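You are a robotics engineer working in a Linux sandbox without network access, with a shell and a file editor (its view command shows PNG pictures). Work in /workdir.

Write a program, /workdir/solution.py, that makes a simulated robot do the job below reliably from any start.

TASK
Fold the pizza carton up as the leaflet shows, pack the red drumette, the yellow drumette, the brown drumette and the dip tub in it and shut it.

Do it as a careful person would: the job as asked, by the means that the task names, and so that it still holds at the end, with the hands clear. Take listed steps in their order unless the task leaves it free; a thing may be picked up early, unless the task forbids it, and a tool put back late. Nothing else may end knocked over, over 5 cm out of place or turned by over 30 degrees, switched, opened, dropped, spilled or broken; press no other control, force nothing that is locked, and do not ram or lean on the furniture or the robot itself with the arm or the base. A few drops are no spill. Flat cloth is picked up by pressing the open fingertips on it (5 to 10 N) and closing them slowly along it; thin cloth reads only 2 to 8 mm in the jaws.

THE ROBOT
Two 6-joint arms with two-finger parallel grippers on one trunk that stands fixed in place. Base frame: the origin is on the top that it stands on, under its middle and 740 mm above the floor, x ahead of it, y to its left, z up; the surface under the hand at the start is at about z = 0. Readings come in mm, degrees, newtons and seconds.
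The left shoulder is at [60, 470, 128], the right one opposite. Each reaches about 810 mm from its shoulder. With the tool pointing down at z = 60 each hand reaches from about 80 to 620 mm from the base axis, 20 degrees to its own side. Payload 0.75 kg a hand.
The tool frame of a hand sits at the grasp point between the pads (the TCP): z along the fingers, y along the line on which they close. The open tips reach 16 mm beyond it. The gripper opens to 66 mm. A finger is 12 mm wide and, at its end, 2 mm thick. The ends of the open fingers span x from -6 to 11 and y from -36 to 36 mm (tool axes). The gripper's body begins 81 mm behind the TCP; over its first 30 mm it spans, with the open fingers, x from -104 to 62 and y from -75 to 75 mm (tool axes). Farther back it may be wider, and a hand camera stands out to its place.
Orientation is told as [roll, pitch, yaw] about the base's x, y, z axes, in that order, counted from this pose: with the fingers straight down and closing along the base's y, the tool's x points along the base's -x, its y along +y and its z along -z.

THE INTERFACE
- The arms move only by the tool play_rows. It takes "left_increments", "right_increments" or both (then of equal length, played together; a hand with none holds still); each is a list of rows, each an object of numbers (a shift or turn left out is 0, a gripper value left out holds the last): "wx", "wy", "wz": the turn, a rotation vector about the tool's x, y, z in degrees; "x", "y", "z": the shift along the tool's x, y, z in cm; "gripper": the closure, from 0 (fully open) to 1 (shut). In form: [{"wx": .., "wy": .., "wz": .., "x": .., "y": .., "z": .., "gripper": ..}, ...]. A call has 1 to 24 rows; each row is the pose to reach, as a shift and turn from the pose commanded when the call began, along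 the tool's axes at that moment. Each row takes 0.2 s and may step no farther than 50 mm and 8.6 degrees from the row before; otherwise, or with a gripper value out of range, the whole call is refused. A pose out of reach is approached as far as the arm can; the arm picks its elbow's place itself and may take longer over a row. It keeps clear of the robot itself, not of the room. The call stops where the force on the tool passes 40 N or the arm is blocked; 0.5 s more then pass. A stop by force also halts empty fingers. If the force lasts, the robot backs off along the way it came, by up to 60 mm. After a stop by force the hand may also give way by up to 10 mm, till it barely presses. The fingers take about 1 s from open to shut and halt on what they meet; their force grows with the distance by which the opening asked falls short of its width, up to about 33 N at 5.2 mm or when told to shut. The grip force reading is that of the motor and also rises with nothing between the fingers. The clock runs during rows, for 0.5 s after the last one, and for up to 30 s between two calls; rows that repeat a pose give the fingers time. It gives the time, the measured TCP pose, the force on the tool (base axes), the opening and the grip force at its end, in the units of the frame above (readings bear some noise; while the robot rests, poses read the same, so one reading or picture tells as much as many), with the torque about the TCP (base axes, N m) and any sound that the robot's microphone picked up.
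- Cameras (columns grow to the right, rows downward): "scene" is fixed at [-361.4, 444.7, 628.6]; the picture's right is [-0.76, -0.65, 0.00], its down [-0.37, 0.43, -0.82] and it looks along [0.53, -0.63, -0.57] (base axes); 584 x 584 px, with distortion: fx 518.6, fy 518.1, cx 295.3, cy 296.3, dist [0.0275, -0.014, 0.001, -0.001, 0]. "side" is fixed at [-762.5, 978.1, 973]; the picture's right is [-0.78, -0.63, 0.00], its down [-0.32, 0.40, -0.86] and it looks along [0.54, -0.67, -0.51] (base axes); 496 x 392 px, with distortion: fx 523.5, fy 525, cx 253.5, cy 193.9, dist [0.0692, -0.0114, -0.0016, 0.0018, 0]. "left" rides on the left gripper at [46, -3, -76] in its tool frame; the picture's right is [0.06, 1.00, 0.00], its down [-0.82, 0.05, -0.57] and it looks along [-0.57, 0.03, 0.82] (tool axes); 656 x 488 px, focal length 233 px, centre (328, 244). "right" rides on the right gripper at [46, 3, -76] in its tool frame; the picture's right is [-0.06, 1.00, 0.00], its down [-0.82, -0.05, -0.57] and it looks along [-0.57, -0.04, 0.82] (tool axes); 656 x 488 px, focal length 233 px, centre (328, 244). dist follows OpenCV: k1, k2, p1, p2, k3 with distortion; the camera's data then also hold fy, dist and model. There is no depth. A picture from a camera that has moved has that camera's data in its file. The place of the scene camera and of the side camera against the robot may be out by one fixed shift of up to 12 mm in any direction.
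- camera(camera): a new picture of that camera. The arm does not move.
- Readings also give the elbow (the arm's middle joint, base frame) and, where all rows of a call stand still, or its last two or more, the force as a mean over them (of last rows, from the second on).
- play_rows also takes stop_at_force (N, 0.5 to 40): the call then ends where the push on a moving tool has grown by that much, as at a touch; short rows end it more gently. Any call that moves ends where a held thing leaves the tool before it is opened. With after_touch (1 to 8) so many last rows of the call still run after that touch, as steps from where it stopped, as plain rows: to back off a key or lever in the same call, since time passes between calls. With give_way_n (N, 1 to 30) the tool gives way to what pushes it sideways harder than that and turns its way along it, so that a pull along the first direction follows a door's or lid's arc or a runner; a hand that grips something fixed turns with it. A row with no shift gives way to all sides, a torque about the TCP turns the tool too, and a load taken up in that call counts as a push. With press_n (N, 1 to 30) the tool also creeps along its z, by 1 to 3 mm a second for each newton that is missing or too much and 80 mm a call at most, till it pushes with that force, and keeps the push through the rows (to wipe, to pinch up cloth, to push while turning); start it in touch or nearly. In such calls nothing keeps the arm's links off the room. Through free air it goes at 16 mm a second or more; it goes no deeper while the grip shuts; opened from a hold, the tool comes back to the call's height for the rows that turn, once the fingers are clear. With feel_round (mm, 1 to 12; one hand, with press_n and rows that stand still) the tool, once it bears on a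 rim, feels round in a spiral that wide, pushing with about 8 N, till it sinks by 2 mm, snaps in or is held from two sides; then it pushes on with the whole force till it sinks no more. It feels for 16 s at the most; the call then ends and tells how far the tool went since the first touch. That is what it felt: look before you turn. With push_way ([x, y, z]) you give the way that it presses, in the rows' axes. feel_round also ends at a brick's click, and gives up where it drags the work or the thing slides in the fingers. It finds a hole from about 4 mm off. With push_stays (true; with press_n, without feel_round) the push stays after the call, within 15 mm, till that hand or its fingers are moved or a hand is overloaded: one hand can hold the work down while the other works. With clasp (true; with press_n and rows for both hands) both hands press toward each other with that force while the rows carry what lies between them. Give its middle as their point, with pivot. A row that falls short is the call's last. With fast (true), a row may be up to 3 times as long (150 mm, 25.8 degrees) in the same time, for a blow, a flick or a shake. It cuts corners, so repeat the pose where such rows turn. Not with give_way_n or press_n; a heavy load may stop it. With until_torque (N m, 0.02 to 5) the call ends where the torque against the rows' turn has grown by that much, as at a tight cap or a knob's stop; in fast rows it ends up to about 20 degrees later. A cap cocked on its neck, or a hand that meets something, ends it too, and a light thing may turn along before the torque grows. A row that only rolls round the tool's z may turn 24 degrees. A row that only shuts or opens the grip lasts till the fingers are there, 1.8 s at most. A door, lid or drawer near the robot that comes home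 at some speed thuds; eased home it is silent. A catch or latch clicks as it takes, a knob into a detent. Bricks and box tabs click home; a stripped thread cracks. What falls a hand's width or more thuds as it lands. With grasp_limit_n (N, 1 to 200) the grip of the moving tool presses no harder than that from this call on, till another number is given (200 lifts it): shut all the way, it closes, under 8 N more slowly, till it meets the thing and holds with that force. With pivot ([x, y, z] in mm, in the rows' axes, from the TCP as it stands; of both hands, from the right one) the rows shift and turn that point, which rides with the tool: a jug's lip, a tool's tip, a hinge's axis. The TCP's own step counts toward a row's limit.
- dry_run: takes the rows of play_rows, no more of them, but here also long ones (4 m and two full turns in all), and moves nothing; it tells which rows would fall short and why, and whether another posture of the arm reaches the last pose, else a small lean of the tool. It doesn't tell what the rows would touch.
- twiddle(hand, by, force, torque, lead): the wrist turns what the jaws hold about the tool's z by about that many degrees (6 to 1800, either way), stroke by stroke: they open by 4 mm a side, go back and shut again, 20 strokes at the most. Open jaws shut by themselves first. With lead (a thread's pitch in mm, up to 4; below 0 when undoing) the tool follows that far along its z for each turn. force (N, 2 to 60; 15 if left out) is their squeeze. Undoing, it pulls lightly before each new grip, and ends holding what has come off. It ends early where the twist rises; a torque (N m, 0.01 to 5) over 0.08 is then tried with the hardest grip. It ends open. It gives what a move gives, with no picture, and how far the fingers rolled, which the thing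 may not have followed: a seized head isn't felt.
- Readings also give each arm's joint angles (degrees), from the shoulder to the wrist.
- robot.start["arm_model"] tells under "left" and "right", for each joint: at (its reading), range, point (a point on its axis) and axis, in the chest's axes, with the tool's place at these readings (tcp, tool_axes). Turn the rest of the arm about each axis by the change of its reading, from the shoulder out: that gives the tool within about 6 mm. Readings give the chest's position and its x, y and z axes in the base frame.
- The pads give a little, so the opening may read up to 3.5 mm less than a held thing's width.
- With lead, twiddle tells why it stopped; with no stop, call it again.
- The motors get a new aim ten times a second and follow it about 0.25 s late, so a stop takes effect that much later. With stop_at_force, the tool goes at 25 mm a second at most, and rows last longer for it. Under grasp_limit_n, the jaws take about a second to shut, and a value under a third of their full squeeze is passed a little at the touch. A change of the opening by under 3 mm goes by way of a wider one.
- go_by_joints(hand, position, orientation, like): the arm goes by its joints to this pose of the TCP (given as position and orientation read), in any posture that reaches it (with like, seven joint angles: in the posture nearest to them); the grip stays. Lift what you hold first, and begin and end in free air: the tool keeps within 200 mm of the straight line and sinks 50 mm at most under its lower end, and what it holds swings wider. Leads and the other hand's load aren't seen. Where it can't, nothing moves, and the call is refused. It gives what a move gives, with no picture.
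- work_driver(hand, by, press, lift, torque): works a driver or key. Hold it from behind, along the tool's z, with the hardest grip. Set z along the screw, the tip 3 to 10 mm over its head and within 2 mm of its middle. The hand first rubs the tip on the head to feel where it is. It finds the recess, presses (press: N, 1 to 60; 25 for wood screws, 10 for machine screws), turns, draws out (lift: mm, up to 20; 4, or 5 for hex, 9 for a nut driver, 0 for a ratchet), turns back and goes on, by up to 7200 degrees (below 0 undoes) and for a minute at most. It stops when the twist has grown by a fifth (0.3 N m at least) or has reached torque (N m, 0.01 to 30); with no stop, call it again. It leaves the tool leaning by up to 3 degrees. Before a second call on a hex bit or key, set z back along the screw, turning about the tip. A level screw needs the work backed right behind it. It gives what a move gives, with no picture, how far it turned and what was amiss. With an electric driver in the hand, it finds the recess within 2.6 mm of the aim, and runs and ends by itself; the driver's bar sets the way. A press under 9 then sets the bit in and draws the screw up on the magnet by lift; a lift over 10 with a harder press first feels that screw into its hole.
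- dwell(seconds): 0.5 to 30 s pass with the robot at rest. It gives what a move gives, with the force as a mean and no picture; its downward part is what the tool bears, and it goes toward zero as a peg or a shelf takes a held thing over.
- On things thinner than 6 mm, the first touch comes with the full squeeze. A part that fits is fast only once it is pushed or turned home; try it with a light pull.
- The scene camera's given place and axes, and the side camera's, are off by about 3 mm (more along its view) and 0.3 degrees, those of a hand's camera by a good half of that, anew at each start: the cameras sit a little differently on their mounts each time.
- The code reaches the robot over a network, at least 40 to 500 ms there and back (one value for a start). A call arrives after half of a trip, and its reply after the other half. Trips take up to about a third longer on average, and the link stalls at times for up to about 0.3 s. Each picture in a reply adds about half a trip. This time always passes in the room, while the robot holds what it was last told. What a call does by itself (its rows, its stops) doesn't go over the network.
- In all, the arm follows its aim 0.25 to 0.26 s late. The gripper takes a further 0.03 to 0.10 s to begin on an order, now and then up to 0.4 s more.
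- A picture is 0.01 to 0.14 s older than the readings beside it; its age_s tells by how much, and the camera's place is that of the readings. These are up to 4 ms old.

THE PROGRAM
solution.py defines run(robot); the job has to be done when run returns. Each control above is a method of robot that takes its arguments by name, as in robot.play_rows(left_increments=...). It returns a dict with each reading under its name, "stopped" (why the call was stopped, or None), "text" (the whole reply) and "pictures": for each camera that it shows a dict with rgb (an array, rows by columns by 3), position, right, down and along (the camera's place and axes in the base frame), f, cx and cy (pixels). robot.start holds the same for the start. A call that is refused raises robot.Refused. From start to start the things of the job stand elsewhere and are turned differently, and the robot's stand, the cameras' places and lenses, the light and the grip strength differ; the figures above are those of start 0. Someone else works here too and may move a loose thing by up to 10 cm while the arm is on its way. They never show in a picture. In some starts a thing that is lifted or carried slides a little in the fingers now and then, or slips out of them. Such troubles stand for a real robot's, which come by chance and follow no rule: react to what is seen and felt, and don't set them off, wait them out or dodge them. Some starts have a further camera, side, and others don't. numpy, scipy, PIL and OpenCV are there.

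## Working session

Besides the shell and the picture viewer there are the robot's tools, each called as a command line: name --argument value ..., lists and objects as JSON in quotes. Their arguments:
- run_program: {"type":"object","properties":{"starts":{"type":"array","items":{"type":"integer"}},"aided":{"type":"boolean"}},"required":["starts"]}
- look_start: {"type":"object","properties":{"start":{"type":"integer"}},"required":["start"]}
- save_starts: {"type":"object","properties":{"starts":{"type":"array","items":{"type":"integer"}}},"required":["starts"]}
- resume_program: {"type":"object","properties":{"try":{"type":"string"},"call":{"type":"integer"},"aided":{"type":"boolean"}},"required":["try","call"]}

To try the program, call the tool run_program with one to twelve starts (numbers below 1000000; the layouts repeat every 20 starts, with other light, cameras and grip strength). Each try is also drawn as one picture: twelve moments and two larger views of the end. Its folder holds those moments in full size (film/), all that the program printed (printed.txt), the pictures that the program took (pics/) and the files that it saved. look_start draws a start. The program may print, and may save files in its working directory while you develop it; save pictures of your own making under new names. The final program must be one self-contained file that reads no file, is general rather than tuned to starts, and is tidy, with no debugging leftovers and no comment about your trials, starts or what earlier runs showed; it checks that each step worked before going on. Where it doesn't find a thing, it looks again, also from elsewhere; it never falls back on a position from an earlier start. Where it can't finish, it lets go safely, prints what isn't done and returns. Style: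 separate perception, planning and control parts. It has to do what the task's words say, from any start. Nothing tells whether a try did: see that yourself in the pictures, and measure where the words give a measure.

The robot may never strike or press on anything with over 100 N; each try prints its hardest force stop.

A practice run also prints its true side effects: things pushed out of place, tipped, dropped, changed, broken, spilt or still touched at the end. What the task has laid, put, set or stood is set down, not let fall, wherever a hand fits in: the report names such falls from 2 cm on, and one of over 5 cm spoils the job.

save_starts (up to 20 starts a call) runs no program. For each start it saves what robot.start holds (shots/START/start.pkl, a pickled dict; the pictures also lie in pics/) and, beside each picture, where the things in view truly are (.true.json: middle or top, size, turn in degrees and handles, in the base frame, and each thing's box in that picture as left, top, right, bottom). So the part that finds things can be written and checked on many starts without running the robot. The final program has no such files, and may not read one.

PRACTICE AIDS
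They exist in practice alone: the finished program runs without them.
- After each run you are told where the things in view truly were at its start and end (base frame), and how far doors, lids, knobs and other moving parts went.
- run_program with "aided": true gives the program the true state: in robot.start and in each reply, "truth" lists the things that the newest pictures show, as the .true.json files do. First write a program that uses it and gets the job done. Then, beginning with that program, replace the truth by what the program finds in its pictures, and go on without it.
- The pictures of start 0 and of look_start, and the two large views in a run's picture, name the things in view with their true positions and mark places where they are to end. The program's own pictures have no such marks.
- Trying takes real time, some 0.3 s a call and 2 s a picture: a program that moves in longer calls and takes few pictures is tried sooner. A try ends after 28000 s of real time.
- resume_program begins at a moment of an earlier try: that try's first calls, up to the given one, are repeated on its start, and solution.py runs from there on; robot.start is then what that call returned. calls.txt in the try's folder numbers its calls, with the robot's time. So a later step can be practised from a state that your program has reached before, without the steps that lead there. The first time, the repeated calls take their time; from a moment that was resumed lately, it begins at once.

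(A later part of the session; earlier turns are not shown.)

run_program --starts '[141,143,144,148,149,150,152,155,157,159]' --aided true

```text
start 141: the program ran to its end; ended at 1219 s after 604 calls; force stops 0; side effects: none; picture: runs/103_start141/film.png
truly, at the start (base frame, mm): pizza carton middle [56.0, -229.0, 2.0], turned -162.0 degrees; red drumette middle [343.0, 180.0, 18.0], turned 24.0 degrees; pizza carton inside top [57.0, -231.0, 3.0], turned -162.0 degrees; yellow drumette middle [372.0, 125.0, 19.0], turned -154.0 degrees; brown drumette middle [401.0, 71.0, 18.0], turned 32.0 degrees; dip tub middle [139.0, 93.0, 17.0], turned -139.0 degrees; leaflet middle [477.0, -301.0, 133.0], turned -79.0 degrees; oblong dish middle [372.0, 126.0, 6.0], turned 28.0 degrees; pizza carton left back ear middle [200.0, -298.0, 2.0], turned to 0.0 degrees (shut 90.0, open 0.0); pizza carton left side middle [166.0, -193.0, 2.0], turned to 0.0 degrees (shut 90.0, open 0.0); pizza carton left lid wing middle [224.0, -405.0, 2.0], turned to 0.0 degrees (shut 90.0, open 0.0); pizza carton left front ear middle [131.0, -86.0, 2.0], turned to -0.0 degrees (shut 90.0, open 0.0); pizza carton back wall middle [90.0, -334.0, 2.0], turned to -0.0 degrees (shut 90.0, open 0.0); pizza carton lid middle [123.0, -435.0, 2.0], turned to 0.0 degrees (shut 90.0, open 0.0); pizza carton front wall middle [22.0, -124.0, 2.0], turned to -0.0 degrees (shut 90.0, open 0.0); pizza carton inner wall middle [5.0, -72.0, 2.0], turned to 0.0 degrees (shut 90.0, open 0.0)
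truly, at the end (base frame, mm): pizza carton middle [212.0, -48.0, 2.0], turned -169.0 degrees; red drumette middle [253.0, -21.0, 17.0], turned -78.0 degrees; pizza carton inside top [212.0, -50.0, 3.0], turned -169.0 degrees; yellow drumette middle [205.0, -24.0, 18.0], turned 99.0 degrees; brown drumette middle [159.0, -38.0, 17.0], turned -79.0 degrees; dip tub middle [195.0, -99.0, 20.0], turned 141.0 degrees; pizza carton wall top middle [196.0, 34.0, 50.0], turned to 87.3 degrees (shut 90.0, open 0.0); oblong dish middle [372.0, 126.0, 6.0], turned 28.0 degrees; pizza carton left front ear middle [258.0, 45.0, 26.0], turned to 89.6 degrees (shut 90.0, open 0.0); pizza carton front wall middle [196.0, 37.0, 26.0], turned to 89.4 degrees (shut 90.0, open 0.0); pizza carton inner wall middle [197.0, 30.0, 26.0], turned to 91.8 degrees (shut 90.0, open 0.0); pizza carton lid flap middle [198.0, 26.0, 30.0], turned to 87.3 degrees (shut 90.0, open 0.0); pizza carton right front ear middle [135.0, 22.0, 26.0], turned to 89.6 degrees (shut 90.0, open 0.0); pizza carton lid middle [213.0, -55.0, 50.0], turned to 92.3 degrees (shut 90.0, open 0.0); pizza carton left lid wing middle [297.0, -36.0, 31.0], turned to 92.1 degrees (shut 90.0, open 0.0); pizza carton left side middle [302.0, -31.0, 26.0], turned to 89.2 degrees (shut 90.0, open 0.0)
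truly, parts that move: pizza carton left back ear turns from 90 (shut) to 0 (open) degrees: 0 at the start, -0.7 to 89.7 on the way, 89.7 at the end; pizza carton left side turns from 90 (shut) to 0 (open) degrees: 0 at the start, 0 to 132.4 on the way, 89.2 at the end; pizza carton left lid wing turns from 90 (shut) to 0 (open) degrees: 0 at the start, 0 to 172 on the way, 92.1 at the end; pizza carton left front ear turns from 90 (shut) to 0 (open) degrees: -0 at the start, -0 to 122.5 on the way, 89.6 at the end; pizza carton back wall turns from 90 (shut) to 0 (open) degrees: -0 at the start, -0.4 to 87.6 on the way, 87.5 at the end; pizza carton lid turns from 90 (shut) to 0 (open) degrees: 0 at the start, -1.1 to 92.3 on the way, 92.3 at the end; pizza carton front wall turns from 90 (shut) to 0 (open) degrees: -0 at the start, -0 to 96.9 on the way, 89.4 at the end; pizza carton inner wall turns from 90 (shut) to 0 (open) degrees: 0 at the start, 0 to 110.6 on the way, 91.8 at the end

start 143: the program ran to its end; ended at 1193 s after 616 calls; force stops 1, the hardest at 40 N; side effects: none; picture: runs/103_start143/film.png
truly, at the start (base frame, mm): pizza carton middle [135.0, -239.0, 2.0], turned 179.0 degrees; red drumette middle [171.0, 92.0, 18.0], turned 101.0 degrees; pizza carton inside top [135.0, -241.0, 3.0], turned 179.0 degrees; yellow drumette middle [231.0, 108.0, 19.0], turned -77.0 degrees; brown drumette middle [290.0, 124.0, 18.0], turned 109.0 degrees; dip tub middle [333.0, -114.0, 17.0], turned -118.0 degrees; oblong dish middle [231.0, 108.0, 6.0], turned 105.0 degrees; pizza carton left back ear middle [249.0, -351.0, 2.0], turned to 0.0 degrees (shut 90.0, open 0.0); pizza carton left front ear middle [251.0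, -128.0, 2.0], turned to -0.0 degrees (shut 90.0, open 0.0); pizza carton left lid wing middle [238.0, -460.0, 2.0], turned to 0.0 degrees (shut 90.0, open 0.0); leaflet middle [551.0, -169.0, 133.0], turned -110.0 degrees; pizza carton left side middle [251.0, -241.0, 2.0], turned to 0.0 degrees (shut 90.0, open 0.0); pizza carton inner wall middle [136.0, -74.0, 2.0], turned to 0.0 degrees (shut 90.0, open 0.0); pizza carton wall top middle [136.0, -101.0, 2.0], turned to -0.0 degrees (shut 90.0, open 0.0); pizza carton front wall middle [136.0, -129.0, 2.0], turned to -0.0 degrees (shut 90.0, open 0.0); pizza carton back wall middle [134.0, -350.0, 2.0], turned to -0.0 degrees (shut 90.0, open 0.0)
truly, at the end (base frame, mm): pizza carton middle [289.0, -85.0, 2.0], turned 178.0 degrees; red drumette middle [337.0, -68.0, 17.0], turned -91.0 degrees; pizza carton inside top [289.0, -87.0, 3.0], turned 178.0 degrees; yellow drumette middle [289.0, -61.0, 18.0], turned 90.0 degrees; brown drumette middle [242.0, -66.0, 17.0], turned -92.0 degrees; dip tub middle [263.0, -134.0, 20.0], turned 121.0 degrees; oblong dish middle [231.0, 108.0, 6.0], turned 105.0 degrees; pizza carton wall top middle [293.0, -2.0, 50.0], turned to 90.2 degrees (shut 90.0, open 0.0); pizza carton right front ear middle [230.0, 1.0, 26.0], turned to 89.6 degrees (shut 90.0, open 0.0); pizza carton front wall middle [293.0, 2.0, 26.0], turned to 89.4 degrees (shut 90.0, open 0.0); pizza carton inner wall middle [292.0, -5.0, 26.0], turned to 89.0 degrees (shut 90.0, open 0.0); pizza carton lid flap middle [292.0, -9.0, 29.0], turned to 88.4 degrees (shut 90.0, open 0.0); pizza carton left front ear middle [355.0, -4.0, 26.0], turned to 89.6 degrees (shut 90.0, open 0.0)
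truly, parts that move: pizza carton left back ear turns from 90 (shut) to 0 (open) degrees: 0 at the start, -1 to 89.8 on the way, 89.5 at the end; pizza carton left front ear turns from 90 (shut) to 0 (open) degrees: -0 at the start, -0.1 to 112.3 on the way, 89.6 at the end; pizza carton left lid wing turns from 90 (shut) to 0 (open) degrees: 0 at the start, 0 to 172 on the way, 95.1 at the end; pizza carton left side turns from 90 (shut) to 0 (open) degrees: 0 at the start, 0 to 131 on the way, 89.2 at the end; pizza carton inner wall turns from 90 (shut) to 0 (open) degrees: 0 at the start, 0 to 109.4 on the way, 89 at the end; pizza carton wall top turns from 90 (shut) to 0 (open) degrees: -0 at the start, -0 to 98.4 on the way, 90.2 at the end; pizza carton front wall turns from 90 (shut) to 0 (open) degrees: -0 at the start, -13.7 to 97 on the way, 89.4 at the end; pizza carton back wall turns from 90 (shut) to 0 (open) degrees: -0 at the start, -1.6 to 90.3 on the way, 88.6 at the end

start 144: the program ran to its end; ended at 1118 s after 585 calls; force stops 1, the hardest at 40 N; side effects: none; picture: runs/103_start144/film.png
truly, at the start (base frame, mm): pizza carton middle [124.0, -210.0, 2.0], turned 151.0 degrees; red drumette middle [114.0, 234.0, 18.0], turned -21.0 degrees; pizza carton inside top [123.0, -212.0, 3.0], turned 151.0 degrees; yellow drumette middle [95.0, 175.0, 19.0], turned 161.0 degrees; brown drumette middle [78.0, 116.0, 18.0], turned -13.0 degrees; dip tub middle [271.0, 67.0, 17.0], turned 92.0 degrees; leaflet middle [491.0, -135.0, 133.0], turned -103.0 degrees; pizza carton left front ear middle [280.0, -168.0, 2.0], turned to -0.0 degrees (shut 90.0, open 0.0); pizza carton inner wall middle [204.0, -66.0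, 2.0], turned to 0.0 degrees (shut 90.0, open 0.0); pizza carton wall top middle [191.0, -89.0, 2.0], turned to -0.0 degrees (shut 90.0, open 0.0); pizza carton front wall middle [178.0, -113.0, 2.0], turned to -0.0 degrees (shut 90.0, open 0.0); pizza carton left side middle [225.0, -266.0, 2.0], turned to 0.0 degrees (shut 90.0, open 0.0); oblong dish middle [95.0, 175.0, 6.0], turned -17.0 degrees; pizza carton right front ear middle [77.0, -56.0, 2.0], turned to -0.0 degrees (shut 90.0, open 0.0); pizza carton left back ear middle [172.0, -363.0, 2.0], turned to 0.0 degrees (shut 90.0, open 0.0); pizza carton right side middle [23.0, -154.0, 2.0], turned to 0.0 degrees (shut 90.0, open 0.0)
truly, at the end (base frame, mm): pizza carton middle [253.0, -60.0, 2.0], turned 178.0 degrees; red drumette middle [302.0, -40.0, 17.0], turned -93.0 degrees; pizza carton inside top [253.0, -62.0, 3.0], turned 178.0 degrees; yellow drumette middle [254.0, -30.0, 18.0], turned 89.0 degrees; brown drumette middle [205.0, -34.0, 17.0], turned -94.0 degrees; dip tub middle [227.0, -106.0, 20.0], turned -1.0 degrees; oblong dish middle [95.0, 175.0, 6.0], turned -17.0 degrees; pizza carton wall top middle [257.0, 23.0, 50.0], turned to 88.8 degrees (shut 90.0, open 0.0); pizza carton right front ear middle [194.0, 26.0, 26.0], turned to 89.6 degrees (shut 90.0, open 0.0); pizza carton front wall middle [257.0, 26.0, 26.0], turned to 89.4 degrees (shut 90.0, open 0.0); pizza carton inner wall middle [257.0, 19.0, 26.0], turned to 90.4 degrees (shut 90.0, open 0.0); pizza carton lid flap middle [257.0, 16.0, 28.0], turned to 89.7 degrees (shut 90.0, open 0.0); pizza carton left front ear middle [320.0, 20.0, 26.0], turned to 89.6 degrees (shut 90.0, open 0.0)
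truly, parts that move: pizza carton left front ear turns from 90 (shut) to 0 (open) degrees: -0 at the start, -0 to 113.3 on the way, 89.6 at the end; pizza carton inner wall turns from 90 (shut) to 0 (open) degrees: 0 at the start, 0 to 108.8 on the way, 90.4 at the end; pizza carton wall top turns from 90 (shut) to 0 (open) degrees: -0 at the start, -0 to 98.3 on the way, 88.8 at the end; pizza carton front wall turns from 90 (shut) to 0 (open) degrees: -0 at the start, -0 to 100 on the way, 89.4 at the end; pizza carton left side turns from 90 (shut) to 0 (open) degrees: 0 at the start, 0 to 123.4 on the way, 89.2 at the end; pizza carton right front ear turns from 90 (shut) to 0 (open) degrees: -0 at the start, -0 to 122.8 on the way, 89.6 at the end; pizza carton left back ear turns from 90 (shut) to 0 (open) degrees: 0 at the start, 0 to 90 on the way, 89.6 at the end; pizza carton right side turns from 90 (shut) to 0 (open) degrees: 0 at the start, 0 to 128.5 on the way, 89.2 at the end

start 148: the program ran to its end; ended at 1311 s after 718 calls; force stops 3, the hardest at 44 N; side effects: none; picture: runs/103_start148/film.png
truly, at the start (base frame, mm): pizza carton middle [41.0, -270.0, 2.0], turned 177.0 degrees; red drumette middle [153.0, 149.0, 18.0], turned 3.0 degrees; pizza carton inside top [41.0, -272.0, 3.0], turned 177.0 degrees; yellow drumette middle [160.0, 87.0, 19.0], turned -175.0 degrees; brown drumette middle [168.0, 26.0, 18.0], turned 11.0 degrees; dip tub middle [332.0, 21.0, 17.0], turned -18.0 degrees; leaflet middle [424.0, -346.0, 133.0], turned -91.0 degrees; pizza carton left back ear middle [150.0, -386.0, 2.0], turned to 0.0 degrees (shut 90.0, open 0.0); pizza carton left side middle [156.0, -276.0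, 2.0], turned to 0.0 degrees (shut 90.0, open 0.0); pizza carton left lid wing middle [134.0, -495.0, 2.0], turned to 0.0 degrees (shut 90.0, open 0.0); pizza carton left front ear middle [162.0, -164.0, 2.0], turned to -0.0 degrees (shut 90.0, open 0.0); pizza carton back wall middle [35.0, -381.0, 2.0], turned to -0.0 degrees (shut 90.0, open 0.0); pizza carton lid middle [29.0, -486.0, 2.0], turned to 0.0 degrees (shut 90.0, open 0.0); pizza carton front wall middle [47.0, -159.0, 2.0], turned to -0.0 degrees (shut 90.0, open 0.0)
truly, at the end (base frame, mm): pizza carton middle [407.0, 110.0, 2.0], turned 13.0 degrees; red drumette middle [365.0, 78.0, 17.0], turned 106.0 degrees; pizza carton inside top [407.0, 112.0, 3.0], turned 13.0 degrees; yellow drumette middle [412.0, 91.0, 18.0], turned -79.0 degrees; brown drumette middle [457.0, 104.0, 17.0], turned 99.0 degrees; dip tub middle [423.0, 158.0, 20.0], turned 85.0 degrees; pizza carton back wall middle [388.0, 196.0, 26.0], turned to 87.4 degrees (shut 90.0, open 0.0); pizza carton left lid wing middle [322.0, 95.0, 31.0], turned to 94.0 degrees (shut 90.0, open 0.0); pizza carton left side middle [317.0, 90.0, 26.0], turned to 89.1 degrees (shut 90.0, open 0.0); pizza carton lid middle [405.0, 117.0, 50.0], turned to 92.3 degrees (shut 90.0, open 0.0); oblong dish middle [175.0, 83.0, 6.0], turned 7.0 degrees; pizza carton right back ear middle [452.0, 206.0, 26.0], turned to 89.5 degrees (shut 90.0, open 0.0); leaflet middle [424.0, -347.0, 133.0], turned -91.0 degrees; pizza carton right lid wing middle [490.0, 133.0, 31.0], turned to 94.6 degrees (shut 90.0, open 0.0); pizza carton right side middle [497.0, 130.0, 26.0], turned to 89.1 degrees (shut 90.0, open 0.0); pizza carton left front ear middle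 [364.0, 15.0, 26.0], turned to 89.6 degrees (shut 90.0, open 0.0)
truly, parts that move: pizza carton left back ear turns from 90 (shut) to 0 (open) degrees: 0 at the start, -0.5 to 89.5 on the way, 89.5 at the end; pizza carton left side turns from 90 (shut) to 0 (open) degrees: 0 at the start, 0 to 128.7 on the way, 89.1 at the end; pizza carton left lid wing turns from 90 (shut) to 0 (open) degrees: 0 at the start, 0 to 172 on the way, 94 at the end; pizza carton left front ear turns from 90 (shut) to 0 (open) degrees: -0 at the start, -0 to 114.5 on the way, 89.6 at the end; pizza carton back wall turns from 90 (shut) to 0 (open) degrees: -0 at the start, -0.3 to 89.1 on the way, 87.4 at the end; pizza carton lid turns from 90 (shut) to 0 (open) degrees: 0 at the start, -0.8 to 92.3 on the way, 92.3 at the end; pizza carton front wall turns from 90 (shut) to 0 (open) degrees: -0 at the start, -0.1 to 99.4 on the way, 89.4 at the end; pizza carton lid flap turns from 90 (shut) to 0 (open) degrees: 0 at the start, 0 to 105.6 on the way, 87.2 at the end

start 149: the program ran to its end; ended at 1149 s after 609 calls; force stops 0; side effects: none; picture: runs/103_start149/film.png
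truly, at the start (base frame, mm): pizza carton middle [29.0, -210.0, 2.0], turned 177.0 degrees; red drumette middle [466.0, -69.0, 18.0], turned -90.0 degrees; pizza carton inside top [29.0, -212.0, 3.0], turned 177.0 degrees; yellow drumette middle [404.0, -72.0, 19.0], turned 92.0 degrees; brown drumette middle [343.0, -77.0, 18.0], turned -82.0 degrees; dip tub middle [224.0, 33.0, 17.0], turned -101.0 degrees; leaflet middle [424.0, -451.0, 133.0], turned -100.0 degrees; pizza carton left back ear middle [138.0, -327.0, 2.0], turned to 0.0 degrees (shut 90.0, open 0.0); pizza carton left lid wing middle [121.0, -435.0, 2.0], turned to 0.0 degrees (shut 90.0, open 0.0); pizza carton left side middle [145.0, -217.0, 2.0], turned to 0.0 degrees (shut 90.0, open 0.0); pizza carton back wall middle [22.0, -320.0, 2.0], turned to -0.0 degrees (shut 90.0, open 0.0); pizza carton lid middle [16.0, -426.0, 2.0], turned to 0.0 degrees (shut 90.0, open 0.0); pizza carton left front ear middle [151.0, -105.0, 2.0], turned to -0.0 degrees (shut 90.0, open 0.0); oblong dish middle [405.0, -73.0, 6.0], turned -86.0 degrees; pizza carton front wall middle [36.0, -99.0, 2.0], turned to -0.0 degrees (shut 90.0, open 0.0); pizza carton right lid wing middle [-90.0, -423.0, 2.0], turned to 0.0 degrees (shut 90.0, open 0.0)
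truly, at the end (base frame, mm): pizza carton middle [298.0, 110.0, 2.0], turned 0.0 degrees; red drumette middle [252.0, 86.0, 17.0], turned -90.0 degrees; pizza carton inside top [298.0, 111.0, 3.0], turned 0.0 degrees; yellow drumette middle [301.0, 79.0, 18.0], turned -82.0 degrees; brown drumette middle [346.0, 84.0, 17.0], turned 90.0 degrees; dip tub middle [322.0, 155.0, 20.0], turned 49.0 degrees; pizza carton left back ear middle [233.0, 193.0, 26.0], turned to 89.6 degrees (shut 90.0, open 0.0); pizza carton back wall middle [297.0, 196.0, 26.0], turned to 90.1 degrees (shut 90.0, open 0.0); pizza carton right back ear middle [362.0, 193.0, 26.0], turned to 89.6 degrees (shut 90.0, open 0.0); pizza carton lid middle [298.0, 115.0, 48.0], turned to 91.2 degrees (shut 90.0, open 0.0); pizza carton left lid wing middle [213.0, 111.0, 29.0], turned to 95.1 degrees (shut 90.0, open 0.0); pizza carton left side middle [206.0, 109.0, 26.0], turned to 89.3 degrees (shut 90.0, open 0.0); leaflet middle [424.0, -451.0, 133.0], turned -100.0 degrees; pizza carton right lid wing middle [384.0, 112.0, 29.0], turned to 93.9 degrees (shut 90.0, open 0.0); pizza carton right side middle [390.0, 110.0, 26.0], turned to 89.3 degrees (shut 90.0, open 0.0); pizza carton wall top middle [298.0, 26.0, 50.0], turned to 89.4 degrees (shut 90.0, open 0.0)
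truly, parts that move: pizza carton left back ear turns from 90 (shut) to 0 (open) degrees: 0 at the start, -0.4 to 89.9 on the way, 89.6 at the end; pizza carton left lid wing turns from 90 (shut) to 0 (open) degrees: 0 at the start, 0 to 172 on the way, 95.1 at the end; pizza carton left side turns from 90 (shut) to 0 (open) degrees: 0 at the start, 0 to 131.8 on the way, 89.3 at the end; pizza carton back wall turns from 90 (shut) to 0 (open) degrees: -0 at the start, -0.7 to 90.4 on the way, 90.1 at the end; pizza carton lid turns from 90 (shut) to 0 (open) degrees: 0 at the start, -0.8 to 91.2 on the way, 91.2 at the end; pizza carton left front ear turns from 90 (shut) to 0 (open) degrees: -0 at the start, -0.1 to 135.2 on the way, 89.6 at the end; pizza carton front wall turns from 90 (shut) to 0 (open) degrees: -0 at the start, -0 to 98.4 on the way, 89.4 at the end; pizza carton right lid wing turns from 90 (shut) to 0 (open) degrees: 0 at the start, 0 to 172 on the way, 93.9 at the end

start 150: the program ran to its end; ended at 1110 s after 597 calls; force stops 2, the hardest at 45 N; side effects: none; picture: runs/103_start150/film.png
truly, at the start (base frame, mm): pizza carton middle [72.0, -200.0, 2.0], turned 150.0 degrees; red drumette middle [313.0, 183.0, 18.0], turned -7.0 degrees; pizza carton inside top [71.0, -202.0, 3.0], turned 150.0 degrees; yellow drumette middle [308.0, 120.0, 19.0], turned 175.0 degrees; brown drumette middle [305.0, 59.0, 18.0], turned 1.0 degrees; dip tub middle [361.0, -101.0, 17.0], turned 12.0 degrees; oblong dish middle [309.0, 121.0, 6.0], turned -3.0 degrees; leaflet middle [547.0, -188.0, 133.0], turned -91.0 degrees; pizza carton left front ear middle [229.0, -162.0, 2.0], turned to -0.0 degrees (shut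 90.0, open 0.0); pizza carton left side middle [172.0, -259.0, 2.0], turned to 0.0 degrees (shut 90.0, open 0.0); pizza carton inner wall middle [156.0, -58.0, 2.0], turned to -0.0 degrees (shut 90.0, open 0.0); pizza carton wall top middle [142.0, -81.0, 2.0], turned to -0.0 degrees (shut 90.0, open 0.0); pizza carton front wall middle [128.0, -105.0, 2.0], turned to -0.0 degrees (shut 90.0, open 0.0); pizza carton left back ear middle [116.0, -354.0, 2.0], turned to 0.0 degrees (shut 90.0, open 0.0); pizza carton right front ear middle [30.0, -45.0, 2.0], turned to -0.0 degrees (shut 90.0, open 0.0); pizza carton back wall middle [16.0, -296.0, 2.0], turned to -0.0 degrees (shut 90.0, open 0.0)
truly, at the end (base frame, mm): pizza carton middle [256.0, -100.0, 2.0], turned 180.0 degrees; red drumette middle [303.0, -82.0, 17.0], turned -89.0 degrees; pizza carton inside top [256.0, -102.0, 3.0], turned 180.0 degrees; yellow drumette middle [255.0, -78.0, 18.0], turned 89.0 degrees; brown drumette middle [208.0, -76.0, 17.0], turned -90.0 degrees; dip tub middle [232.0, -148.0, 20.0], turned -109.0 degrees; oblong dish middle [309.0, 121.0, 6.0], turned -3.0 degrees; pizza carton wall top middle [256.0, -17.0, 50.0], turned to 89.5 degrees (shut 90.0, open 0.0); pizza carton front wall middle [256.0, -13.0, 26.0], turned to 89.4 degrees (shut 90.0, open 0.0); pizza carton right front ear middle [194.0, -17.0, 26.0], turned to 89.6 degrees (shut 90.0, open 0.0); pizza carton inner wall middle [256.0, -20.0, 26.0], turned to 89.7 degrees (shut 90.0, open 0.0); pizza carton lid flap middle [256.0, -24.0, 24.0], turned to 86.9 degrees (shut 90.0, open 0.0); pizza carton left front ear middle [319.0, -17.0, 26.0], turned to 89.6 degrees (shut 90.0, open 0.0)
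truly, parts that move: pizza carton left front ear turns from 90 (shut) to 0 (open) degrees: -0 at the start, -0.4 to 118.4 on the way, 89.6 at the end; pizza carton left side turns from 90 (shut) to 0 (open) degrees: 0 at the start, 0 to 132.3 on the way, 89.4 at the end; pizza carton inner wall turns from 90 (shut) to 0 (open) degrees: -0 at the start, -0 to 110.5 on the way, 89.7 at the end; pizza carton wall top turns from 90 (shut) to 0 (open) degrees: -0 at the start, -0 to 98.7 on the way, 89.5 at the end; pizza carton front wall turns from 90 (shut) to 0 (open) degrees: -0 at the start, -9.4 to 99.1 on the way, 89.4 at the end; pizza carton left back ear turns from 90 (shut) to 0 (open) degrees: 0 at the start, -0.6 to 89.9 on the way, 89.7 at the end; pizza carton right front ear turns from 90 (shut) to 0 (open) degrees: -0 at the start, -0.1 to 116.1 on the way, 89.6 at the end; pizza carton back wall turns from 90 (shut) to 0 (open) degrees: -0 at the start, -1.3 to 89.8 on the way, 89 at the end

start 152: the program ran to its end; ended at 1198 s after 597 calls; force stops 0; side effects: none; picture: runs/103_start152/film.png
truly, at the start (base frame, mm): pizza carton middle [93.0, -258.0, 2.0], turned 160.0 degrees; red drumette middle [281.0, 227.0, 18.0], turned -9.0 degrees; pizza carton inside top [92.0, -260.0, 3.0], turned 160.0 degrees; yellow drumette middle [276.0, 165.0, 19.0], turned 173.0 degrees; brown drumette middle [271.0, 104.0, 18.0], turned -1.0 degrees; dip tub middle [339.0, -183.0, 17.0], turned 67.0 degrees; oblong dish middle [276.0, 166.0, 6.0], turned -5.0 degrees; leaflet middle [505.0, -333.0, 133.0], turned -87.0 degrees; pizza carton inner wall middle [149.0, -103.0, 2.0], turned to 0.0 degrees (shut 90.0, open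 0.0); pizza carton left front ear middle [240.0, -192.0, 2.0], turned to -0.0 degrees (shut 90.0, open 0.0); pizza carton left side middle [202.0, -298.0, 2.0], turned to 0.0 degrees (shut 90.0, open 0.0); pizza carton wall top middle [140.0, -128.0, 2.0], turned to -0.0 degrees (shut 90.0, open 0.0); pizza carton front wall middle [131.0, -154.0, 2.0], turned to -0.0 degrees (shut 90.0, open 0.0); pizza carton left back ear middle [164.0, -401.0, 2.0], turned to 0.0 degrees (shut 90.0, open 0.0); pizza carton back wall middle [55.0, -362.0, 2.0], turned to -0.0 degrees (shut 90.0, open 0.0); pizza carton right front ear middle [23.0, -113.0, 2.0], turned to -0.0 degrees (shut 90.0, open 0.0)
truly, at the end (base frame, mm): pizza carton middle [212.0, -68.0, 2.0], turned 173.0 degrees; red drumette middle [260.0, -51.0, 17.0], turned -95.0 degrees; pizza carton inside top [211.0, -70.0, 3.0], turned 173.0 degrees; yellow drumette middle [215.0, -47.0, 18.0], turned 81.0 degrees; brown drumette middle [166.0, -45.0, 17.0], turned -97.0 degrees; dip tub middle [181.0, -115.0, 20.0], turned 60.0 degrees; oblong dish middle [276.0, 166.0, 6.0], turned -5.0 degrees; pizza carton wall top middle [222.0, 15.0, 50.0], turned to 90.6 degrees (shut 90.0, open 0.0); pizza carton right front ear middle [160.0, 23.0, 26.0], turned to 89.6 degrees (shut 90.0, open 0.0); pizza carton front wall middle [222.0, 18.0, 26.0], turned to 89.4 degrees (shut 90.0, open 0.0); pizza carton inner wall middle [221.0, 11.0, 26.0], turned to 88.6 degrees (shut 90.0, open 0.0); pizza carton lid flap middle [221.0, 8.0, 28.0], turned to 89.9 degrees (shut 90.0, open 0.0); pizza carton left front ear middle [284.0, 7.0, 26.0], turned to 89.6 degrees (shut 90.0, open 0.0)
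truly, parts that move: pizza carton inner wall turns from 90 (shut) to 0 (open) degrees: 0 at the start, 0 to 108.8 on the way, 88.6 at the end; pizza carton left front ear turns from 90 (shut) to 0 (open) degrees: -0 at the start, -0.1 to 113.6 on the way, 89.6 at the end; pizza carton left side turns from 90 (shut) to 0 (open) degrees: 0 at the start, 0 to 130.3 on the way, 89.2 at the end; pizza carton wall top turns from 90 (shut) to 0 (open) degrees: -0 at the start, -0 to 98.6 on the way, 90.6 at the end; pizza carton front wall turns from 90 (shut) to 0 (open) degrees: -0 at the start, -0 to 98.5 on the way, 89.4 at the end; pizza carton left back ear turns from 90 (shut) to 0 (open) degrees: 0 at the start, -0.2 to 90 on the way, 89.8 at the end; pizza carton back wall turns from 90 (shut) to 0 (open) degrees: -0 at the start, -1.5 to 90.5 on the way, 90.3 at the end; pizza carton right front ear turns from 90 (shut) to 0 (open) degrees: -0 at the start, -0.3 to 130.9 on the way, 89.6 at the end

start 155: the program ran to its end; ended at 1428 s after 668 calls; force stops 0; side effects: none; picture: runs/103_start155/film.png
truly, at the start (base frame, mm): pizza carton middle [120.0, -146.0, 2.0], turned 179.0 degrees; red drumette middle [356.0, 182.0, 18.0], turned -121.0 degrees; pizza carton inside top [120.0, -148.0, 3.0], turned 179.0 degrees; yellow drumette middle [301.0, 210.0, 19.0], turned 61.0 degrees; brown drumette middle [246.0, 237.0, 18.0], turned -113.0 degrees; dip tub middle [334.0, -21.0, 17.0], turned 69.0 degrees; pizza carton left side middle [235.0, -148.0, 2.0], turned to 0.0 degrees (shut 90.0, open 0.0); pizza carton left front ear middle [237.0, -35.0, 2.0], turned to -0.0 degrees (shut 90.0, open 0.0); leaflet middle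 [372.0, -322.0, 133.0], turned -90.0 degrees; oblong dish middle [301.0, 210.0, 6.0], turned -117.0 degrees; pizza carton left back ear middle [233.0, -258.0, 2.0], turned to 0.0 degrees (shut 90.0, open 0.0); pizza carton front wall middle [122.0, -35.0, 2.0], turned to -0.0 degrees (shut 90.0, open 0.0); pizza carton wall top middle [122.0, -8.0, 2.0], turned to -0.0 degrees (shut 90.0, open 0.0); pizza carton inner wall middle [122.0, 19.0, 2.0], turned to 0.0 degrees (shut 90.0, open 0.0); pizza carton back wall middle [118.0, -257.0, 2.0], turned to -0.0 degrees (shut 90.0, open 0.0); pizza carton left lid wing middle [221.0, -367.0, 2.0], turned to 0.0 degrees (shut 90.0, open 0.0)
truly, at the end (base frame, mm): pizza carton middle [218.0, 6.0, 2.0], turned 103.0 degrees; red drumette middle [250.0, -35.0, 17.0], turned -164.0 degrees; pizza carton inside top [216.0, 6.0, 3.0], turned 103.0 degrees; yellow drumette middle [242.0, 10.0, 18.0], turned 16.0 degrees; brown drumette middle [226.0, 58.0, 17.0], turned -166.0 degrees; dip tub middle [166.0, 12.0, 20.0], turned -64.0 degrees; oblong dish middle [301.0, 210.0, 6.0], turned -117.0 degrees; pizza carton right lid wing middle [195.0, 88.0, 36.0], turned to 94.9 degrees (shut 90.0, open 0.0); pizza carton right side middle [197.0, 95.0, 26.0], turned to 89.2 degrees (shut 90.0, open 0.0); pizza carton right front ear middle [285.0, 86.0, 26.0], turned to 89.6 degrees (shut 90.0, open 0.0); pizza carton right back ear middle [122.0, 50.0, 26.0], turned to 89.4 degrees (shut 90.0, open 0.0); pizza carton wall top middle [299.0, 25.0, 50.0], turned to 90.6 degrees (shut 90.0, open 0.0); pizza carton lid middle [210.0, 4.0, 54.0], turned to 89.5 degrees (shut 90.0, open 0.0); pizza carton lid flap middle [291.0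, 23.0, 39.0], turned to 89.2 degrees (shut 90.0, open 0.0); pizza carton inner wall middle [295.0, 24.0, 26.0], turned to 88.5 degrees (shut 90.0, open 0.0); pizza carton front wall middle [302.0, 26.0, 26.0], turned to 89.4 degrees (shut 90.0, open 0.0)
truly, parts that move: pizza carton left side turns from 90 (shut) to 0 (open) degrees: 0 at the start, 0 to 129.9 on the way, 89.2 at the end; pizza carton left front ear turns from 90 (shut) to 0 (open) degrees: -0 at the start, -0 to 121.8 on the way, 89.6 at the end; pizza carton left back ear turns from 90 (shut) to 0 (open) degrees: 0 at the start, -0.5 to 90 on the way, 89.4 at the end; pizza carton front wall turns from 90 (shut) to 0 (open) degrees: -0 at the start, -0.1 to 98.9 on the way, 89.4 at the end; pizza carton wall top turns from 90 (shut) to 0 (open) degrees: -0 at the start, -0 to 98.7 on the way, 90.6 at the end; pizza carton inner wall turns from 90 (shut) to 0 (open) degrees: 0 at the start, 0 to 106.1 on the way, 88.5 at the end; pizza carton back wall turns from 90 (shut) to 0 (open) degrees: -0 at the start, -0.5 to 90.5 on the way, 87.1 at the end; pizza carton left lid wing turns from 90 (shut) to 0 (open) degrees: 0 at the start, 0 to 172 on the way, 94.3 at the end

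start 157: the program ran to its end; ended at 1403 s after 608 calls; force stops 1, the hardest at 44 N; side effects: none; picture: runs/103_start157/film.png
truly, at the start (base frame, mm): pizza carton middle [142.0, -191.0, 2.0], turned -159.0 degrees; red drumette middle [309.0, 193.0, 18.0], turned -4.0 degrees; pizza carton inside top [143.0, -193.0, 3.0], turned -159.0 degrees; yellow drumette middle [309.0, 130.0, 19.0], turned 178.0 degrees; brown drumette middle [310.0, 70.0, 18.0], turned 4.0 degrees; dip tub middle [354.0, -98.0, 17.0], turned -83.0 degrees; oblong dish middle [310.0, 131.0, 6.0], turned 0.0 degrees; pizza carton left front ear middle [211.0, -45.0, 2.0], turned to -0.0 degrees (shut 90.0, open 0.0); pizza carton left back ear middle [289.0, -254.0, 2.0], turned to 0.0 degrees (shut 90.0, open 0.0); pizza carton left side middle [251.0, -150.0, 2.0], turned to 0.0 degrees (shut 90.0, open 0.0); leaflet middle [525.0, -262.0, 133.0], turned -99.0 degrees; pizza carton back wall middle [181.0, -295.0, 2.0], turned to -0.0 degrees (shut 90.0, open 0.0); pizza carton left lid wing middle [319.0, -359.0, 2.0], turned to 0.0 degrees (shut 90.0, open 0.0); pizza carton inner wall middle [84.0, -37.0, 2.0], turned to 0.0 degrees (shut 90.0, open 0.0); pizza carton wall top middle [94.0, -62.0, 2.0], turned to -0.0 degrees (shut 90.0, open 0.0); pizza carton front wall middle [103.0, -88.0, 2.0], turned to -0.0 degrees (shut 90.0, open 0.0)
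truly, at the end (base frame, mm): pizza carton middle [256.0, -88.0, 2.0], turned -179.0 degrees; red drumette middle [299.0, -69.0, 17.0], turned -90.0 degrees; pizza carton inside top [256.0, -90.0, 3.0], turned -179.0 degrees; yellow drumette middle [256.0, -64.0, 18.0], turned 92.0 degrees; brown drumette middle [207.0, -63.0, 17.0], turned -91.0 degrees; dip tub middle [233.0, -134.0, 20.0], turned 163.0 degrees; oblong dish middle [310.0, 131.0, 6.0], turned 0.0 degrees; pizza carton wall top middle [255.0, -4.0, 50.0], turned to 89.2 degrees (shut 90.0, open 0.0); pizza carton front wall middle [255.0, -1.0, 26.0], turned to 89.4 degrees (shut 90.0, open 0.0); pizza carton right front ear middle [192.0, -5.0, 26.0], turned to 89.6 degrees (shut 90.0, open 0.0); pizza carton inner wall middle [255.0, -8.0, 26.0], turned to 89.9 degrees (shut 90.0, open 0.0); pizza carton lid flap middle [255.0, -12.0, 29.0], turned to 90.1 degrees (shut 90.0, open 0.0); pizza carton left front ear middle [318.0, -4.0, 26.0], turned to 89.6 degrees (shut 90.0, open 0.0)
truly, parts that move: pizza carton left front ear turns from 90 (shut) to 0 (open) degrees: -0 at the start, -0.2 to 130.6 on the way, 89.6 at the end; pizza carton left back ear turns from 90 (shut) to 0 (open) degrees: 0 at the start, -0.7 to 90 on the way, 89.8 at the end; pizza carton left side turns from 90 (shut) to 0 (open) degrees: 0 at the start, 0 to 133.1 on the way, 89.2 at the end; pizza carton back wall turns from 90 (shut) to 0 (open) degrees: -0 at the start, -0.7 to 90.5 on the way, 90.3 at the end; pizza carton left lid wing turns from 90 (shut) to 0 (open) degrees: 0 at the start, 0 to 172 on the way, 96.2 at the end; pizza carton inner wall turns from 90 (shut) to 0 (open) degrees: 0 at the start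, 0 to 109.6 on the way, 89.9 at the end; pizza carton wall top turns from 90 (shut) to 0 (open) degrees: -0 at the start, -0 to 98 on the way, 89.2 at the end; pizza carton front wall turns from 90 (shut) to 0 (open) degrees: -0 at the start, -0 to 99.7 on the way, 89.4 at the end

start 159: the program ran to its end; ended at 1441 s after 705 calls; force stops 1, the hardest at 42 N; side effects: none; picture: runs/103_start159/film.png
truly, at the start (base frame, mm): pizza carton middle [110.0, -187.0, 2.0], turned 155.0 degrees; red drumette middle [52.0, 216.0, 18.0], turned 47.0 degrees; pizza carton inside top [110.0, -188.0, 3.0], turned 155.0 degrees; yellow drumette middle [100.0, 176.0, 19.0], turned -131.0 degrees; brown drumette middle [147.0, 138.0, 18.0], turned 55.0 degrees; dip tub middle [372.0, 60.0, 17.0], turned 156.0 degrees; pizza carton left front ear middle [262.0, -133.0, 2.0], turned to -0.0 degrees (shut 90.0, open 0.0); leaflet middle [395.0, -232.0, 133.0], turned -91.0 degrees; pizza carton inner wall middle [180.0, -37.0, 2.0], turned to 0.0 degrees (shut 90.0, open 0.0); pizza carton wall top middle [168.0, -61.0, 2.0], turned to -0.0 degrees (shut 90.0, open 0.0); pizza carton front wall middle [157.0, -86.0, 2.0], turned to -0.0 degrees (shut 90.0, open 0.0); pizza carton left side middle [215.0, -235.0, 2.0], turned to 0.0 degrees (shut 90.0, open 0.0); pizza carton right front ear middle [53.0, -36.0, 2.0], turned to -0.0 degrees (shut 90.0, open 0.0); oblong dish middle [99.0, 177.0, 6.0], turned 51.0 degrees; pizza carton right side middle [5.0, -138.0, 2.0], turned to 0.0 degrees (shut 90.0, open 0.0); pizza carton left back ear middle [169.0, -335.0, 2.0], turned to 0.0 degrees (shut 90.0, open 0.0)
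truly, at the end (base frame, mm): pizza carton middle [330.0, 91.0, 2.0], turned -6.0 degrees; red drumette middle [282.0, 76.0, 17.0], turned 84.0 degrees; pizza carton inside top [330.0, 93.0, 3.0], turned -6.0 degrees; yellow drumette middle [328.0, 68.0, 18.0], turned -97.0 degrees; brown drumette middle [375.0, 68.0, 17.0], turned 85.0 degrees; dip tub middle [359.0, 130.0, 20.0], turned 30.0 degrees; pizza carton left back ear middle [274.0, 181.0, 26.0], turned to 89.8 degrees (shut 90.0, open 0.0); pizza carton back wall middle [339.0, 177.0, 26.0], turned to 90.3 degrees (shut 90.0, open 0.0); oblong dish middle [117.0, 185.0, 6.0], turned 48.0 degrees; pizza carton left lid wing middle [245.0, 101.0, 32.0], turned to 95.6 degrees (shut 90.0, open 0.0); pizza carton left side middle [239.0, 101.0, 26.0], turned to 89.1 degrees (shut 90.0, open 0.0); pizza carton lid middle [330.0, 96.0, 50.0], turned to 89.3 degrees (shut 90.0, open 0.0); pizza carton right back ear middle [403.0, 168.0, 26.0], turned to 89.8 degrees (shut 90.0, open 0.0); pizza carton right lid wing middle [415.0, 84.0, 32.0], turned to 96.0 degrees (shut 90.0, open 0.0); pizza carton left front ear middle [259.0, 15.0, 26.0], turned to 89.6 degrees (shut 90.0, open 0.0); pizza carton wall top middle [321.0, 8.0, 50.0], turned to 88.7 degrees (shut 90.0, open 0.0)
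truly, parts that move: pizza carton left front ear turns from 90 (shut) to 0 (open) degrees: -0 at the start, -0 to 127.6 on the way, 89.6 at the end; pizza carton inner wall turns from 90 (shut) to 0 (open) degrees: 0 at the start, 0 to 109.3 on the way, 90.5 at the end; pizza carton wall top turns from 90 (shut) to 0 (open) degrees: -0 at the start, -0 to 98.7 on the way, 88.7 at the end; pizza carton front wall turns from 90 (shut) to 0 (open) degrees: -0 at the start, -3.8 to 98.7 on the way, 89.4 at the end; pizza carton left side turns from 90 (shut) to 0 (open) degrees: 0 at the start, 0 to 128.1 on the way, 89.1 at the end; pizza carton right front ear turns from 90 (shut) to 0 (open) degrees: -0 at the start, -0.1 to 110.7 on the way, 89.6 at the end; pizza carton right side turns from 90 (shut) to 0 (open) degrees: 0 at the start, 0 to 131.1 on the way, 89.1 at the end; pizza carton left back ear turns from 90 (shut) to 0 (open) degrees: 0 at the start, -0.3 to 90 on the way, 89.8 at the end
```

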